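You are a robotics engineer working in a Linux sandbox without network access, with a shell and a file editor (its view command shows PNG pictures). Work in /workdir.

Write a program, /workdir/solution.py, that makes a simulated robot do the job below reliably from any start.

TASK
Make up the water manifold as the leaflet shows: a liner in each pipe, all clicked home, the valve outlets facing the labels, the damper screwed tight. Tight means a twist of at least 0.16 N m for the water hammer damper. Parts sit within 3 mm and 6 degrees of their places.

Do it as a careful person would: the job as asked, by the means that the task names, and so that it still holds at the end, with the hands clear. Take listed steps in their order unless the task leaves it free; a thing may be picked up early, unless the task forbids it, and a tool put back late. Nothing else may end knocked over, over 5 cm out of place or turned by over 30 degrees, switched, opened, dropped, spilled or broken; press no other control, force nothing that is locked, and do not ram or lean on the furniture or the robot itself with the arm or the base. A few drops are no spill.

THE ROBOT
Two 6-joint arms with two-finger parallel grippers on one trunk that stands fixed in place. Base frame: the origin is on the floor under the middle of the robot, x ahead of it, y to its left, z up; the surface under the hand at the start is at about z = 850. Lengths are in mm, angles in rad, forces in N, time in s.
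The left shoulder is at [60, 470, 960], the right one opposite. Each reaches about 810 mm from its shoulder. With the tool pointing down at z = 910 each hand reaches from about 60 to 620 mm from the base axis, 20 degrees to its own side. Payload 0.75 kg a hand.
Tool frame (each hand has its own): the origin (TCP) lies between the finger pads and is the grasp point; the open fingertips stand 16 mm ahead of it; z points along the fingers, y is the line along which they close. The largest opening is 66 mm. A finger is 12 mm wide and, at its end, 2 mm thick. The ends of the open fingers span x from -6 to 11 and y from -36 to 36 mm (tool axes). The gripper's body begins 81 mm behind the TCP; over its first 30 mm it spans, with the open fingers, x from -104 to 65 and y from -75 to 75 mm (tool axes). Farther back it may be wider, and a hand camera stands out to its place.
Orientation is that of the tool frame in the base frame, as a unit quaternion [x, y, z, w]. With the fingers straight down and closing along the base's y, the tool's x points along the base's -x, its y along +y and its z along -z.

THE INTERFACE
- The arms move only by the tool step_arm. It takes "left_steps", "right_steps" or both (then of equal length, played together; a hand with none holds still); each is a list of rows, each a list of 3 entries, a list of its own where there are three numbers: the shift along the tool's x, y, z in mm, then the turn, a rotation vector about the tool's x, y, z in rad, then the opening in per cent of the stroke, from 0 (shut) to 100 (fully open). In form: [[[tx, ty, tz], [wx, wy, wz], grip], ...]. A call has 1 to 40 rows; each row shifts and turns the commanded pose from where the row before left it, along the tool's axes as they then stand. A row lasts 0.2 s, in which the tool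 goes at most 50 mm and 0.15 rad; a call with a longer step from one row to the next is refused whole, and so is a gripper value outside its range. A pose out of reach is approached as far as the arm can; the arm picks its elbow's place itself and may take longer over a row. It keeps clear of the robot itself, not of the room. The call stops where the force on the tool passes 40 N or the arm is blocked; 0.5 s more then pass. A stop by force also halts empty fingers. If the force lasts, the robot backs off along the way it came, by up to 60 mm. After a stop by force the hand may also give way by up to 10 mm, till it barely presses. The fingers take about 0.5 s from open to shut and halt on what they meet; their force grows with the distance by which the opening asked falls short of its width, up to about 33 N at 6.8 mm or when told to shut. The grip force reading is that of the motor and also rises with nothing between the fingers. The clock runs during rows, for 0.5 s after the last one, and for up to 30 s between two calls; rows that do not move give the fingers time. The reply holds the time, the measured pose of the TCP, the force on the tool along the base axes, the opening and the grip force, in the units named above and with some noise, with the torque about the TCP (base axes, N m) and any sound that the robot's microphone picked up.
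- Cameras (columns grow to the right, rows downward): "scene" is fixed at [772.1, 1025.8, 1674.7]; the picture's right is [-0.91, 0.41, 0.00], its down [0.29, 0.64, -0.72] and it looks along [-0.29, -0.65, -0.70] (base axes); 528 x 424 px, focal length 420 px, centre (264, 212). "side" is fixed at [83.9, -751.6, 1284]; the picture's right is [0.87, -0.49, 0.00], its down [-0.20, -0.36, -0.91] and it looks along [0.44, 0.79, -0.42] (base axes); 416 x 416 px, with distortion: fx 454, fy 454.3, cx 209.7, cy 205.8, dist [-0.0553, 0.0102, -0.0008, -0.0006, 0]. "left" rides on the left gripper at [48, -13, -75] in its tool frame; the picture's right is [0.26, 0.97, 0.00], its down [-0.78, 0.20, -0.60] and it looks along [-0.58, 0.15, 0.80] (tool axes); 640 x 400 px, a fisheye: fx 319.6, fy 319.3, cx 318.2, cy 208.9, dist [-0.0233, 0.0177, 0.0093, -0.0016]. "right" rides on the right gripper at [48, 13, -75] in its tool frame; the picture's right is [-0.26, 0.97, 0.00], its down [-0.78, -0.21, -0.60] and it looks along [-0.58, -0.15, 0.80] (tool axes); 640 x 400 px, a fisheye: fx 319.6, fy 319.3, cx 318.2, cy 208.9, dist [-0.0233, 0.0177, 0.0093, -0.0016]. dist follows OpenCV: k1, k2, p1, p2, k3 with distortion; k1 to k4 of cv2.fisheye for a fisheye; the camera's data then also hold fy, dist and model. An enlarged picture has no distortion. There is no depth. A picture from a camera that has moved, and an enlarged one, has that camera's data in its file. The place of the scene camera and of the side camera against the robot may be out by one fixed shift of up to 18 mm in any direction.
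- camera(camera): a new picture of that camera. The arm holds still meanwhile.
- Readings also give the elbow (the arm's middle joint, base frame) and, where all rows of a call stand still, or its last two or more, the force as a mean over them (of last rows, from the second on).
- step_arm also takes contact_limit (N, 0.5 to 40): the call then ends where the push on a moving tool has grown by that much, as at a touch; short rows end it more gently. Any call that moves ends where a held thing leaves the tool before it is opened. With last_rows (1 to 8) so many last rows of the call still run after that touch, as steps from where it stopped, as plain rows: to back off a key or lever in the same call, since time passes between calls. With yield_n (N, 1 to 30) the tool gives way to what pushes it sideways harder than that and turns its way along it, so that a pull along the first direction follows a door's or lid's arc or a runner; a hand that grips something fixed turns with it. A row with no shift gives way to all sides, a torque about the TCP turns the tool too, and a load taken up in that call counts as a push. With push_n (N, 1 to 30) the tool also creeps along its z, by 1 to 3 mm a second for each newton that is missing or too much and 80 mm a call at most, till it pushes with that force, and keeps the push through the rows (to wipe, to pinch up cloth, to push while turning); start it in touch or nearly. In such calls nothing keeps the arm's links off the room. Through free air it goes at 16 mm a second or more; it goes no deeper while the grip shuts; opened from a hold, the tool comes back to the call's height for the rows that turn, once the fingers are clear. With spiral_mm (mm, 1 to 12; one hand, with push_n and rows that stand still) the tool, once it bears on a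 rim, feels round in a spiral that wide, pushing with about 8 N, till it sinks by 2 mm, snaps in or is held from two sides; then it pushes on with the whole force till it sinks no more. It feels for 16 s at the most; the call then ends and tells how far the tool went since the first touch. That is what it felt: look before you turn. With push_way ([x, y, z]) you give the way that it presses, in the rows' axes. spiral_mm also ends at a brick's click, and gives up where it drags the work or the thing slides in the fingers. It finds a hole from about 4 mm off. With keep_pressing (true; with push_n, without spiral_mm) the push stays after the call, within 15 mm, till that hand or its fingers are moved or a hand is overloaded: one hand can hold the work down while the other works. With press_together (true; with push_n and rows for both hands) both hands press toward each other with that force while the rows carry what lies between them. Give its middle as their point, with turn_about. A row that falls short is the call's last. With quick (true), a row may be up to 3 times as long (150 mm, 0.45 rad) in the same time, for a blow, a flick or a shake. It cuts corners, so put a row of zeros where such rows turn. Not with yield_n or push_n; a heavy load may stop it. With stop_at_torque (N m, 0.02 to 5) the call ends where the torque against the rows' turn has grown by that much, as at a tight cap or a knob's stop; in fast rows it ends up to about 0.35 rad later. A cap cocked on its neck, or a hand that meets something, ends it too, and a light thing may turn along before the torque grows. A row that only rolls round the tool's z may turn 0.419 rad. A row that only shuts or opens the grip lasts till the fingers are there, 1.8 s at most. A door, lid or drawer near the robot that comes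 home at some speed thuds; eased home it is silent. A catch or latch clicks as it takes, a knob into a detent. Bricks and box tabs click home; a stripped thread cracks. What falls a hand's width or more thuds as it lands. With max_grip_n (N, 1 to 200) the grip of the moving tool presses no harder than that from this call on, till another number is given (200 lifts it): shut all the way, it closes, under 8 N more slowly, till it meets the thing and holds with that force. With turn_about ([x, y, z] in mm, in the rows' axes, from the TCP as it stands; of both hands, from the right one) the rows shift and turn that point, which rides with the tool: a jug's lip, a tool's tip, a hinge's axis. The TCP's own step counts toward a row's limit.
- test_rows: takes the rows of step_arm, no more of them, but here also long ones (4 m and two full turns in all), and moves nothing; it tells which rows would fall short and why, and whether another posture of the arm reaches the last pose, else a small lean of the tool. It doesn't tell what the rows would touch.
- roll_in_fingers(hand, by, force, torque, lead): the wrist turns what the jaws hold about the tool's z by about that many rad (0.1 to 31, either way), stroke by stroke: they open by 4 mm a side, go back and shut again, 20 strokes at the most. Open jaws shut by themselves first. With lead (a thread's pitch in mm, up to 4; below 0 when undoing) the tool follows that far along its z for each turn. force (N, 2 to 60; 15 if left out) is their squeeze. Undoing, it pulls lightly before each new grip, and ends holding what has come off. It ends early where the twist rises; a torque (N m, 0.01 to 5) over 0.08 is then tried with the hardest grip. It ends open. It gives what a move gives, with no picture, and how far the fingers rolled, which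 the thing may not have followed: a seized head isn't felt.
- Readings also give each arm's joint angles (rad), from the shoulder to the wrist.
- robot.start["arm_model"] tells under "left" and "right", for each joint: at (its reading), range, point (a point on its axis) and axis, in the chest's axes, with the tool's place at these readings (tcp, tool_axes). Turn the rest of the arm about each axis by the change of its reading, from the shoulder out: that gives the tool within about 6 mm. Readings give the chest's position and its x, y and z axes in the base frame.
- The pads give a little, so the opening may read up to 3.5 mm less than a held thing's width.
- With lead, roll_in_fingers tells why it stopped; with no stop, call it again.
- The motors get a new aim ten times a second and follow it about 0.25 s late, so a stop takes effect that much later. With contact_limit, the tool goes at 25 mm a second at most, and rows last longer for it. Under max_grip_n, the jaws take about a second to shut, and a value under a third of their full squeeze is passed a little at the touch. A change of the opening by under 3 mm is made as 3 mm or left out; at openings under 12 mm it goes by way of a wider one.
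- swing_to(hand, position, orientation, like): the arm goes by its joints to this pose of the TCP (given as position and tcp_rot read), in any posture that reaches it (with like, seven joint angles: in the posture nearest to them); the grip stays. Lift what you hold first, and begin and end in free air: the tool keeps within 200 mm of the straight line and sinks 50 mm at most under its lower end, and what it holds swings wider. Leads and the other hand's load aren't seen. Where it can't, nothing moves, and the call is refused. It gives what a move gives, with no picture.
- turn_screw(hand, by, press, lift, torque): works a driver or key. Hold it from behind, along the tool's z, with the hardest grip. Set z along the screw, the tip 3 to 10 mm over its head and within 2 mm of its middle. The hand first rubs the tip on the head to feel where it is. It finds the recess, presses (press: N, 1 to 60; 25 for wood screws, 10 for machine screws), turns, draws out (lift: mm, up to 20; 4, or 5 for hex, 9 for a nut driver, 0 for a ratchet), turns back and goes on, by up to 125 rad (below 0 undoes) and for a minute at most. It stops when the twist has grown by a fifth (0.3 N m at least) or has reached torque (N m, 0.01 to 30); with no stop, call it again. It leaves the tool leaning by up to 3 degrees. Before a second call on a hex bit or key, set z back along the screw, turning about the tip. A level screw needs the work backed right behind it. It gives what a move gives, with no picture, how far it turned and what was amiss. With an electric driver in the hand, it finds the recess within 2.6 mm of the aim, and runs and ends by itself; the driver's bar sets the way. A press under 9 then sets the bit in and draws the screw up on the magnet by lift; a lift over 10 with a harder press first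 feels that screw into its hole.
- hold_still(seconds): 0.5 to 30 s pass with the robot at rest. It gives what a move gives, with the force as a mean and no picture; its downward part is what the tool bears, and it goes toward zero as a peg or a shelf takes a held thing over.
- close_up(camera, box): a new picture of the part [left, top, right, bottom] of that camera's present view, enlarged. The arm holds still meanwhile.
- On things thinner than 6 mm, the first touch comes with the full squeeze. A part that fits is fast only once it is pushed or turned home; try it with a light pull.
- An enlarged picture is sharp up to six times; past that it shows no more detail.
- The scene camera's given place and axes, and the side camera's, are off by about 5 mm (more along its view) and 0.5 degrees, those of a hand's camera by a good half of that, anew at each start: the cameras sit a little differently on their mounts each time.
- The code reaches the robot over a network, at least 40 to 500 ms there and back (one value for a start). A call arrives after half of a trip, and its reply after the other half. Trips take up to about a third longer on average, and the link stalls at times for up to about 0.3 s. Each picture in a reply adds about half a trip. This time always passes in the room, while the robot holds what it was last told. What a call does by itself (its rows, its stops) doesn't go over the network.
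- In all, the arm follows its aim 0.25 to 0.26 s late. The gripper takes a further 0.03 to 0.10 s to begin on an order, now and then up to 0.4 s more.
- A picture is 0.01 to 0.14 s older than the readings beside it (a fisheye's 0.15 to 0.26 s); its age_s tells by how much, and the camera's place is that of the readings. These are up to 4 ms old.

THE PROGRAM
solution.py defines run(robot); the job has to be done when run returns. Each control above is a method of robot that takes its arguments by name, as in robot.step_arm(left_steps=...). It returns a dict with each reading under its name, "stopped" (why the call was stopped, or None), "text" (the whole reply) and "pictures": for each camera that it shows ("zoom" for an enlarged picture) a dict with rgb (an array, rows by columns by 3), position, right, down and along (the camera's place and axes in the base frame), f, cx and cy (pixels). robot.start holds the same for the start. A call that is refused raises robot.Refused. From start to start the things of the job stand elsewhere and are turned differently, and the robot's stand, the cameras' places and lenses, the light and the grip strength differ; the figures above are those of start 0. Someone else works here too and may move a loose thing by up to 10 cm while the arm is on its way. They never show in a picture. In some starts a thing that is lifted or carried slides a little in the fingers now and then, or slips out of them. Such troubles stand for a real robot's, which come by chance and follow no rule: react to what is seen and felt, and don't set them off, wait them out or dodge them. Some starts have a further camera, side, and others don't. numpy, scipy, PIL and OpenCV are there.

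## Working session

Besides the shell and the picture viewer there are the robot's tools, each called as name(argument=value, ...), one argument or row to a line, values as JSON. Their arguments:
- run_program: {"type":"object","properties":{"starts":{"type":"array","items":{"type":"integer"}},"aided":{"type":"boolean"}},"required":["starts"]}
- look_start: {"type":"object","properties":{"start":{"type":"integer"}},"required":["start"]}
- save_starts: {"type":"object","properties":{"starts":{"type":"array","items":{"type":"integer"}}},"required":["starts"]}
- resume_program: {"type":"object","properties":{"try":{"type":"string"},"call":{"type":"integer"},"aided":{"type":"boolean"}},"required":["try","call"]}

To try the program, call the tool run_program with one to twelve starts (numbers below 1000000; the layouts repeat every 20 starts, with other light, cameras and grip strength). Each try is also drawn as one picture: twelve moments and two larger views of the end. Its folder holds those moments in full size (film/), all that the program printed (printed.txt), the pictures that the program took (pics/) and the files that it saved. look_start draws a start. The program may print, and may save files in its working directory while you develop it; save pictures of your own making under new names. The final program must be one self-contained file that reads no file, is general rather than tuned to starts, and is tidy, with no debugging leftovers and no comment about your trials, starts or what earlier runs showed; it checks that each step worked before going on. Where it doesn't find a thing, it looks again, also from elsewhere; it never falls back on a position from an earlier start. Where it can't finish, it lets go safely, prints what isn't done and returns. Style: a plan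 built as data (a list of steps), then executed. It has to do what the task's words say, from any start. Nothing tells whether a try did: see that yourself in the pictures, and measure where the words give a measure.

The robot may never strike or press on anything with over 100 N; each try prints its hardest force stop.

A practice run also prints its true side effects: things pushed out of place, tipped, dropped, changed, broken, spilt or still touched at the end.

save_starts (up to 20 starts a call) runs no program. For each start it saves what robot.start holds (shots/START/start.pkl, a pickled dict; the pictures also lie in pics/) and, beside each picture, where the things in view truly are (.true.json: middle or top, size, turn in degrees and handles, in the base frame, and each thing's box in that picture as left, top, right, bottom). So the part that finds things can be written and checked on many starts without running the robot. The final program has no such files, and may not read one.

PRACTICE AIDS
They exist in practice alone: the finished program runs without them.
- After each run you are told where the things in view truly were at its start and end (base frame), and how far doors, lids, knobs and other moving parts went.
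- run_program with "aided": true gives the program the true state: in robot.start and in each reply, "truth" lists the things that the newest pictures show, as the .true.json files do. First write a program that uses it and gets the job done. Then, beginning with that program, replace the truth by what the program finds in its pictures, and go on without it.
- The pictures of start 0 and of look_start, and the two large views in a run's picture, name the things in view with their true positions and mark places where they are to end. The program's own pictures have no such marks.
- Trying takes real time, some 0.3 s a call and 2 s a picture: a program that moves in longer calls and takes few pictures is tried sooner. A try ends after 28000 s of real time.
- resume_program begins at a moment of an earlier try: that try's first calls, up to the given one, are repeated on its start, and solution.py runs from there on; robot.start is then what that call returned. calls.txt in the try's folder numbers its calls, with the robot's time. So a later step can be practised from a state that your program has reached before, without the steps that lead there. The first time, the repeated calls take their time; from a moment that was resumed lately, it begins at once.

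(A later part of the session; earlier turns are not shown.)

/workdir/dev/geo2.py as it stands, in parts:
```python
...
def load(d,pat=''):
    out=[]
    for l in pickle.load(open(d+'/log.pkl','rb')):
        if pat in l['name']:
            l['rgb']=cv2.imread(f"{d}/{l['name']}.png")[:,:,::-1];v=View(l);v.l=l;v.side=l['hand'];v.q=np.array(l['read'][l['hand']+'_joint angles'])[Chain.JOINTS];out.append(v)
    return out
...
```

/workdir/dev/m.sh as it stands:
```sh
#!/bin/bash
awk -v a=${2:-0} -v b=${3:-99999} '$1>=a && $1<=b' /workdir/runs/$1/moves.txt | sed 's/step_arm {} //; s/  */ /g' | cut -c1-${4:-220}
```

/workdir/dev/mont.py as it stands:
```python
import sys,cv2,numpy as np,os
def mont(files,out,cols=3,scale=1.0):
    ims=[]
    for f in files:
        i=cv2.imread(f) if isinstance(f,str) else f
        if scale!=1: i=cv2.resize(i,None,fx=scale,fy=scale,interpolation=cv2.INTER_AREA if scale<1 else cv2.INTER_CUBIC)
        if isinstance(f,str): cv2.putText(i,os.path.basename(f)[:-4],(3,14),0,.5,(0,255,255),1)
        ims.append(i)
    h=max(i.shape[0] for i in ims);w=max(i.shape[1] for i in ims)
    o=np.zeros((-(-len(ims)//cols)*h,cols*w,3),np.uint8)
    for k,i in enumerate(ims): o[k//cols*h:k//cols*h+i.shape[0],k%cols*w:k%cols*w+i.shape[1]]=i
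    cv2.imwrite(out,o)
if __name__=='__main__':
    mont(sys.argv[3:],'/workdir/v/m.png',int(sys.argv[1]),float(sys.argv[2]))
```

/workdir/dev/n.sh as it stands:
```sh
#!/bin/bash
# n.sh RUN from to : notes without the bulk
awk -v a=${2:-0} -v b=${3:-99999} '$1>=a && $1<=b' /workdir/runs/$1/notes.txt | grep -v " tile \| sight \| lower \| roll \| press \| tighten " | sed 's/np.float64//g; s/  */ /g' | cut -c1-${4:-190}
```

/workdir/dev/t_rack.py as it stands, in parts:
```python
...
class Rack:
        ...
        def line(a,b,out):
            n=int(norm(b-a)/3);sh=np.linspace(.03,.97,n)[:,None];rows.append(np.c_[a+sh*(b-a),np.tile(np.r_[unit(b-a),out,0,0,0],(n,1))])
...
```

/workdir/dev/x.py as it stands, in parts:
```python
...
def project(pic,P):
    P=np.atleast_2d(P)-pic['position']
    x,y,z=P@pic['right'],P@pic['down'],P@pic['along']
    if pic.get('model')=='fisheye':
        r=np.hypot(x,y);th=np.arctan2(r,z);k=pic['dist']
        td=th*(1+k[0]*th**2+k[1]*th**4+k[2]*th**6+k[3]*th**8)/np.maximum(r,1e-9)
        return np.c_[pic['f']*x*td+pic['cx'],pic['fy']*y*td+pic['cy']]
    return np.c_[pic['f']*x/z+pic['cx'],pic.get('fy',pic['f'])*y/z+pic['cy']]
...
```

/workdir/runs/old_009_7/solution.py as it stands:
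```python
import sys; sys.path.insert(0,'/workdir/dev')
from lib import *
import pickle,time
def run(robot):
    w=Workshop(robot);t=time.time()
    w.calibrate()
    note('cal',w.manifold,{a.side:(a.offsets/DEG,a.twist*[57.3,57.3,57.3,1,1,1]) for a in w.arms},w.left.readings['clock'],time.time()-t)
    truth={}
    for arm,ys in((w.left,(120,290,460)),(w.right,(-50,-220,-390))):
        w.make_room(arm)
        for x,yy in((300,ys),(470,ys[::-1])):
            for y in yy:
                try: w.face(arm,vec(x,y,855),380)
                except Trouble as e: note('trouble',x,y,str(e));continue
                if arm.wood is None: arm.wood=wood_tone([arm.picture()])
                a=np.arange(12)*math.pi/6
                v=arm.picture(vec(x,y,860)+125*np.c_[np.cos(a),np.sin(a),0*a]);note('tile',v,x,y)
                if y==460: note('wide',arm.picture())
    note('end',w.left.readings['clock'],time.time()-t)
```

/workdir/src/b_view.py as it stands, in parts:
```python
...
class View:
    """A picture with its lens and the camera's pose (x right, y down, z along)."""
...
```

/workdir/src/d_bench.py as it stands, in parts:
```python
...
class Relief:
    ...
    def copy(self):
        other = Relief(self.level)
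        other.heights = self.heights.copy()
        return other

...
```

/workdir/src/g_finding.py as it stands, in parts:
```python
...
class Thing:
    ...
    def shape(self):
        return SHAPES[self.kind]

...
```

run_program(
  starts=[3,8,9,12,2,5],
  aided=true,
)

```text
start 3: the program ran to its end; ended at 907 s after 650 calls; force stops 0; side effects: none; picture: runs/027_start3/film.png
truly, at the start (base frame, mm): brass manifold middle [435.0, 232.0, 887.0], turned -89.0 degrees; pipe liner middle [542.0, 445.0, 863.0], turned -81.0 degrees; pipe liner middle [340.0, 206.0, 863.0], turned 66.0 degrees; pipe liner middle [514.0, 327.0, 863.0], turned -107.0 degrees; pipe liner middle [356.0, 301.0, 863.0], turned -66.0 degrees; short pipe middle [448.0, 492.0, 898.0], turned -94.0 degrees; appliance valve middle [447.0, -8.0, 862.0], turned -165.0 degrees; blue handwheel middle [375.0, -15.0, 861.0], turned -37.0 degrees; long pipe middle [492.0, 489.0, 920.0], turned -94.0 degrees; appliance valve middle [514.0, -40.0, 862.0], turned -139.0 degrees; green handwheel middle [499.0, -154.0, 861.0], turned 147.0 degrees; short pipe middle [404.0, 495.0, 898.0], turned -94.0 degrees; appliance valve middle [466.0, -224.0, 862.0], turned -61.0 degrees; yellow handwheel middle [371.0, -99.0, 861.0], turned 178.0 degrees; pipe stub middle [541.0, 510.0, 857.0], turned -97.0 degrees; stop end middle [429.0, -135.0, 862.0], turned 100.0 degrees
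truly, at the end (base frame, mm): brass manifold middle [433.0, 232.0, 887.0], turned -89.0 degrees; pipe liner middle [542.0, 445.0, 863.0], turned -81.0 degrees; pipe liner middle [340.0, 206.0, 863.0], turned 66.0 degrees; pipe liner middle [514.0, 327.0, 863.0], turned -107.0 degrees; pipe liner middle [356.0, 301.0, 863.0], turned -66.0 degrees; short pipe middle [439.0, 353.0, 945.0], turned -4.0 degrees; appliance valve middle [447.0, -8.0, 862.0], turned -165.0 degrees; blue handwheel middle [375.0, -15.0, 861.0], turned -37.0 degrees; long pipe middle [440.0, 293.0, 967.0], turned -71.0 degrees; appliance valve middle [514.0, -40.0, 862.0], turned -139.0 degrees; green handwheel middle [499.0, -154.0, 861.0], turned 147.0 degrees; short pipe middle [441.0, 233.0, 945.0], turned -174.0 degrees; appliance valve middle [466.0, -224.0, 862.0], turned -61.0 degrees; yellow handwheel middle [371.0, -99.0, 861.0], turned 178.0 degrees; pipe stub middle [186.0, -80.0, 53.0], turned -107.0 degrees; stop end middle [429.0, -135.0, 862.0], turned 100.0 degrees
pipe stub on the spare port: a finger met something beside the pipe stub
pipe stub on the spare port: the pipe stub is not where it was seen
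stopped: no pipe stub was found
not done: pipe stub on the spare port; liner on the sink port; liner on the washer port; liner on the dishes port; liner on the spare port; stop end on the spare port; valve on the sink port; valve on the dishes port; valve on the washer port; blue wheel on the sink port; yellow wheel on the dishes port; green wheel on the washer port

start 8: the program ran to its end; ended at 1458 s after 1130 calls; force stops 1, the hardest at 40 N; side effects: none; picture: runs/027_start8/film.png
truly, at the start (base frame, mm): brass manifold middle [335.0, 80.0, 887.0], turned -90.0 degrees; pipe liner middle [327.0, 283.0, 863.0], turned 50.0 degrees; pipe liner middle [229.0, 216.0, 863.0], turned 159.0 degrees; pipe liner middle [443.0, 359.0, 863.0], turned 168.0 degrees; pipe liner middle [422.0, 235.0, 863.0], turned -8.0 degrees; short pipe middle [347.0, 361.0, 898.0], turned -97.0 degrees; appliance valve middle [304.0, -169.0, 881.0], turned -49.0 degrees; blue handwheel middle [424.0, -81.0, 861.0], turned 92.0 degrees; long pipe middle [391.0, 355.0, 920.0], turned -97.0 degrees; appliance valve middle [390.0, -164.0, 862.0], turned 63.0 degrees; green handwheel middle [269.0, -253.0, 861.0], turned 81.0 degrees; short pipe middle [303.0, 367.0, 898.0], turned -97.0 degrees; appliance valve middle [353.0, -269.0, 862.0], turned -161.0 degrees; yellow handwheel middle [426.0, -12.0, 861.0], turned 38.0 degrees; pipe stub middle [436.0, 150.0, 857.0], turned 110.0 degrees; stop end middle [420.0, -305.0, 862.0], turned -135.0 degrees
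truly, at the end (base frame, mm): brass manifold middle [332.0, 81.0, 887.0], turned -90.0 degrees; pipe liner middle [341.0, 21.0, 949.0], turned -5.0 degrees; pipe liner middle [339.0, 141.0, 1019.0], turned -132.0 degrees; pipe liner middle [340.0, 81.0, 975.0], turned 138.0 degrees; pipe liner middle [339.0, 201.0, 975.0], turned -25.0 degrees; short pipe middle [339.0, 201.0, 945.0], turned 34.0 degrees; appliance valve middle [331.0, 141.0, 1041.0], turned -90.0 degrees; blue handwheel middle [339.0, 201.0, 1030.0], turned -29.0 degrees; long pipe middle [340.0, 141.0, 967.0], turned -78.0 degrees; appliance valve middle [331.0, 81.0, 997.0], turned -89.0 degrees; green handwheel middle [339.0, 141.0, 1074.0], turned 52.0 degrees; short pipe middle [340.0, 81.0, 945.0], turned -172.0 degrees; appliance valve middle [331.0, 201.0, 997.0], turned -90.0 degrees; yellow handwheel middle [340.0, 83.0, 1030.0], turned 84.0 degrees; pipe stub middle [340.0, 21.0, 932.0], turned -176.0 degrees; stop end middle [340.0, 21.0, 957.0], turned 150.0 degrees
all steps are done

start 9: the program ran to its end; ended at 1575 s after 1080 calls; force stops 0; side effects: none; picture: runs/027_start9/film.png
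truly, at the start (base frame, mm): brass manifold middle [335.0, 130.0, 887.0], turned -90.0 degrees; pipe liner middle [440.0, 190.0, 863.0], turned -72.0 degrees; pipe liner middle [433.0, 63.0, 863.0], turned -161.0 degrees; pipe liner middle [257.0, 188.0, 863.0], turned -77.0 degrees; pipe liner middle [353.0, 433.0, 863.0], turned 114.0 degrees; short pipe middle [352.0, 403.0, 898.0], turned -90.0 degrees; appliance valve middle [243.0, 60.0, 862.0], turned 96.0 degrees; blue handwheel middle [324.0, -103.0, 861.0], turned -13.0 degrees; long pipe middle [396.0, 403.0, 920.0], turned -90.0 degrees; appliance valve middle [412.0, -95.0, 862.0], turned -23.0 degrees; green handwheel middle [261.0, -201.0, 861.0], turned 169.0 degrees; short pipe middle [308.0, 403.0, 898.0], turned -90.0 degrees; appliance valve middle [309.0, -390.0, 862.0], turned 159.0 degrees; yellow handwheel middle [254.0, -82.0, 861.0], turned 123.0 degrees; pipe stub middle [439.0, 346.0, 857.0], turned -6.0 degrees; stop end middle [419.0, -194.0, 862.0], turned -13.0 degrees
truly, at the end (base frame, mm): brass manifold middle [332.0, 131.0, 887.0], turned -90.0 degrees; pipe liner middle [341.0, 251.0, 975.0], turned -103.0 degrees; pipe liner middle [341.0, 191.0, 1019.0], turned -147.0 degrees; pipe liner middle [341.0, 131.0, 975.0], turned 31.0 degrees; pipe liner middle [340.0, 71.0, 949.0], turned -153.0 degrees; short pipe middle [340.0, 131.0, 945.0], turned -50.0 degrees; appliance valve middle [333.0, 251.0, 997.0], turned -90.0 degrees; blue handwheel middle [340.0, 251.0, 1030.0], turned -13.0 degrees; long pipe middle [341.0, 191.0, 967.0], turned -70.0 degrees; appliance valve middle [332.0, 131.0, 997.0], turned -90.0 degrees; green handwheel middle [339.0, 190.0, 1074.0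], turned 94.0 degrees; short pipe middle [341.0, 251.0, 945.0], turned -140.0 degrees; appliance valve middle [332.0, 191.0, 1041.0], turned -90.0 degrees; yellow handwheel middle [339.0, 131.0, 1030.0], turned 137.0 degrees; pipe stub middle [340.0, 71.0, 932.0], turned 83.0 degrees; stop end middle [340.0, 71.0, 957.0], turned 16.0 degrees
damper on the damper port: the right hand was stopped on its way
valve on the sink port: the valve is not where it was seen
all steps are done

start 12: the program ran to its end; ended at 1492 s after 1162 calls; force stops 0; side effects: none; picture: runs/027_start12/film.png
truly, at the start (base frame, mm): brass manifold middle [385.0, 130.0, 887.0], turned -90.0 degrees; pipe liner middle [285.0, 407.0, 863.0], turned 172.0 degrees; pipe liner middle [376.0, 350.0, 869.0], turned -91.0 degrees; pipe liner middle [294.0, 17.0, 863.0], turned 147.0 degrees; pipe liner middle [312.0, 215.0, 863.0], turned 108.0 degrees; short pipe middle [421.0, 406.0, 898.0], turned -91.0 degrees; appliance valve middle [472.0, -17.0, 862.0], turned 2.0 degrees; blue handwheel middle [477.0, 125.0, 861.0], turned 170.0 degrees; long pipe middle [465.0, 405.0, 920.0], turned -91.0 degrees; appliance valve middle [469.0, 55.0, 862.0], turned -126.0 degrees; green handwheel middle [307.0, -73.0, 861.0], turned -16.0 degrees; short pipe middle [377.0, 406.0, 898.0], turned -91.0 degrees; appliance valve middle [403.0, -382.0, 862.0], turned -171.0 degrees; yellow handwheel middle [483.0, 223.0, 861.0], turned 121.0 degrees; pipe stub middle [308.0, 295.0, 857.0], turned 15.0 degrees; stop end middle [468.0, -142.0, 862.0], turned -107.0 degrees
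truly, at the end (base frame, mm): brass manifold middle [371.0, 147.0, 887.0], turned -92.0 degrees; pipe liner middle [384.0, 267.0, 975.0], turned 177.0 degrees; pipe liner middle [376.0, 87.0, 949.0], turned -58.0 degrees; pipe liner middle [382.0, 207.0, 1019.0], turned -12.0 degrees; pipe liner middle [379.0, 147.0, 975.0], turned -113.0 degrees; short pipe middle [379.0, 147.0, 945.0], turned -30.0 degrees; appliance valve middle [371.0, 148.0, 997.0], turned -93.0 degrees; blue handwheel middle [383.0, 268.0, 1030.0], turned 80.0 degrees; long pipe middle [382.0, 207.0, 967.0], turned -68.0 degrees; appliance valve middle [372.0, 207.0, 1041.0], turned -93.0 degrees; green handwheel middle [379.0, 207.0, 1074.0], turned 74.0 degrees; short pipe middle [384.0, 267.0, 945.0], turned 77.0 degrees; appliance valve middle [375.0, 268.0, 997.0], turned -93.0 degrees; yellow handwheel middle [379.0, 148.0, 1030.0], turned 90.0 degrees; pipe stub middle [377.0, 87.0, 932.0], turned 19.0 degrees; stop end middle [377.0, 87.0, 957.0], turned 14.0 degrees
short pipe on the sink port: the short pipe met the rim
short pipe on the sink port: the short pipe was not yet home
all steps are done

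start 2: the program ran to its end; ended at 1463 s after 1141 calls; force stops 0; side effects: none; picture: runs/027_start2/film.png
truly, at the start (base frame, mm): brass manifold middle [365.0, 204.0, 887.0], turned -87.0 degrees; pipe liner middle [466.0, 215.0, 863.0], turned 64.0 degrees; pipe liner middle [462.0, 267.0, 863.0], turned 113.0 degrees; pipe liner middle [309.0, 532.0, 863.0], turned 42.0 degrees; pipe liner middle [277.0, 154.0, 863.0], turned -20.0 degrees; short pipe middle [430.0, 475.0, 898.0], turned -97.0 degrees; appliance valve middle [410.0, -154.0, 862.0], turned -14.0 degrees; blue handwheel middle [340.0, -129.0, 861.0], turned 72.0 degrees; long pipe middle [474.0, 470.0, 920.0], turned -97.0 degrees; appliance valve middle [344.0, -23.0, 862.0], turned -48.0 degrees; green handwheel middle [424.0, -229.0, 861.0], turned 20.0 degrees; short pipe middle [386.0, 481.0, 898.0], turned -97.0 degrees; appliance valve middle [413.0, -79.0, 862.0], turned -20.0 degrees; yellow handwheel middle [320.0, -313.0, 861.0], turned -59.0 degrees; pipe stub middle [340.0, 398.0, 857.0], turned -99.0 degrees; stop end middle [456.0, 26.0, 862.0], turned 178.0 degrees
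truly, at the end (base frame, mm): brass manifold middle [363.0, 204.0, 887.0], turned -87.0 degrees; pipe liner middle [365.0, 324.0, 975.0], turned 38.0 degrees; pipe liner middle [367.0, 264.0, 1019.0], turned 146.0 degrees; pipe liner middle [374.0, 145.0, 949.0], turned -161.0 degrees; pipe liner middle [371.0, 205.0, 975.0], turned 61.0 degrees; short pipe middle [365.0, 324.0, 945.0], turned -127.0 degrees; appliance valve middle [362.0, 204.0, 997.0], turned -88.0 degrees; blue handwheel middle [364.0, 325.0, 1030.0], turned 86.0 degrees; long pipe middle [368.0, 264.0, 967.0], turned -67.0 degrees; appliance valve middle [359.0, 264.0, 1041.0], turned -88.0 degrees; green handwheel middle [367.0, 264.0, 1074.0], turned -26.0 degrees; short pipe middle [371.0, 204.0, 945.0], turned 10.0 degrees; appliance valve middle [356.0, 324.0, 997.0], turned -87.0 degrees; yellow handwheel middle [371.0, 205.0, 1030.0], turned -88.0 degrees; pipe stub middle [374.0, 144.0, 932.0], turned -60.0 degrees; stop end middle [374.0, 144.0, 957.0], turned -47.0 degrees
stop end on the spare port: the stop end does not sit as expected in the fingers
stop end on the spare port: the stop end does not sit as expected in the fingers
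all steps are done

start 5: the program ran to its end; ended at 1988 s after 1160 calls; force stops 0; side effects: none; picture: runs/027_start5/film.png
truly, at the start (base frame, mm): brass manifold middle [350.0, 144.0, 887.0], turned -89.0 degrees; pipe liner middle [437.0, 268.0, 863.0], turned 146.0 degrees; pipe liner middle [263.0, 162.0, 863.0], turned -147.0 degrees; pipe liner middle [428.0, 203.0, 863.0], turned -176.0 degrees; pipe liner middle [441.0, 360.0, 863.0], turned -88.0 degrees; short pipe middle [352.0, 403.0, 898.0], turned -90.0 degrees; appliance valve middle [250.0, 106.0, 862.0], turned 101.0 degrees; blue handwheel middle [387.0, -121.0, 861.0], turned -178.0 degrees; long pipe middle [396.0, 403.0, 920.0], turned -90.0 degrees; appliance valve middle [274.0, -147.0, 862.0], turned 70.0 degrees; green handwheel middle [402.0, -195.0, 861.0], turned -44.0 degrees; short pipe middle [308.0, 403.0, 898.0], turned -90.0 degrees; appliance valve middle [384.0, -351.0, 862.0], turned 146.0 degrees; yellow handwheel middle [436.0, 15.0, 861.0], turned -93.0 degrees; pipe stub middle [257.0, 439.0, 857.0], turned 171.0 degrees; stop end middle [280.0, -391.0, 862.0], turned -26.0 degrees
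truly, at the end (base frame, mm): brass manifold middle [350.0, 162.0, 887.0], turned -89.0 degrees; pipe liner middle [359.0, 102.0, 949.0], turned 86.0 degrees; pipe liner middle [356.0, 282.0, 975.0], turned -85.0 degrees; pipe liner middle [359.0, 162.0, 975.0], turned 152.0 degrees; pipe liner middle [357.0, 222.0, 1019.0], turned -42.0 degrees; short pipe middle [358.0, 162.0, 945.0], turned -175.0 degrees; appliance valve middle [348.0, 222.0, 1041.0], turned -89.0 degrees; blue handwheel middle [356.0, 283.0, 1030.0], turned -178.0 degrees; long pipe middle [357.0, 222.0, 967.0], turned 2.0 degrees; appliance valve middle [348.0, 282.0, 997.0], turned -89.0 degrees; green handwheel middle [356.0, 222.0, 1074.0], turned 150.0 degrees; short pipe middle [356.0, 282.0, 945.0], turned 106.0 degrees; appliance valve middle [350.0, 162.0, 997.0], turned -89.0 degrees; yellow handwheel middle [358.0, 162.0, 1030.0], turned -168.0 degrees; pipe stub middle [359.0, 102.0, 932.0], turned -94.0 degrees; stop end middle [359.0, 102.0, 957.0], turned 30.0 degrees
short pipe on the dishes port: the short pipe was not yet home
short pipe on the dishes port: the manifold has moved
pipe stub on the spare port: a finger met something beside the pipe stub
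pipe stub on the spare port: a finger met something beside the pipe stub
all steps are done
```

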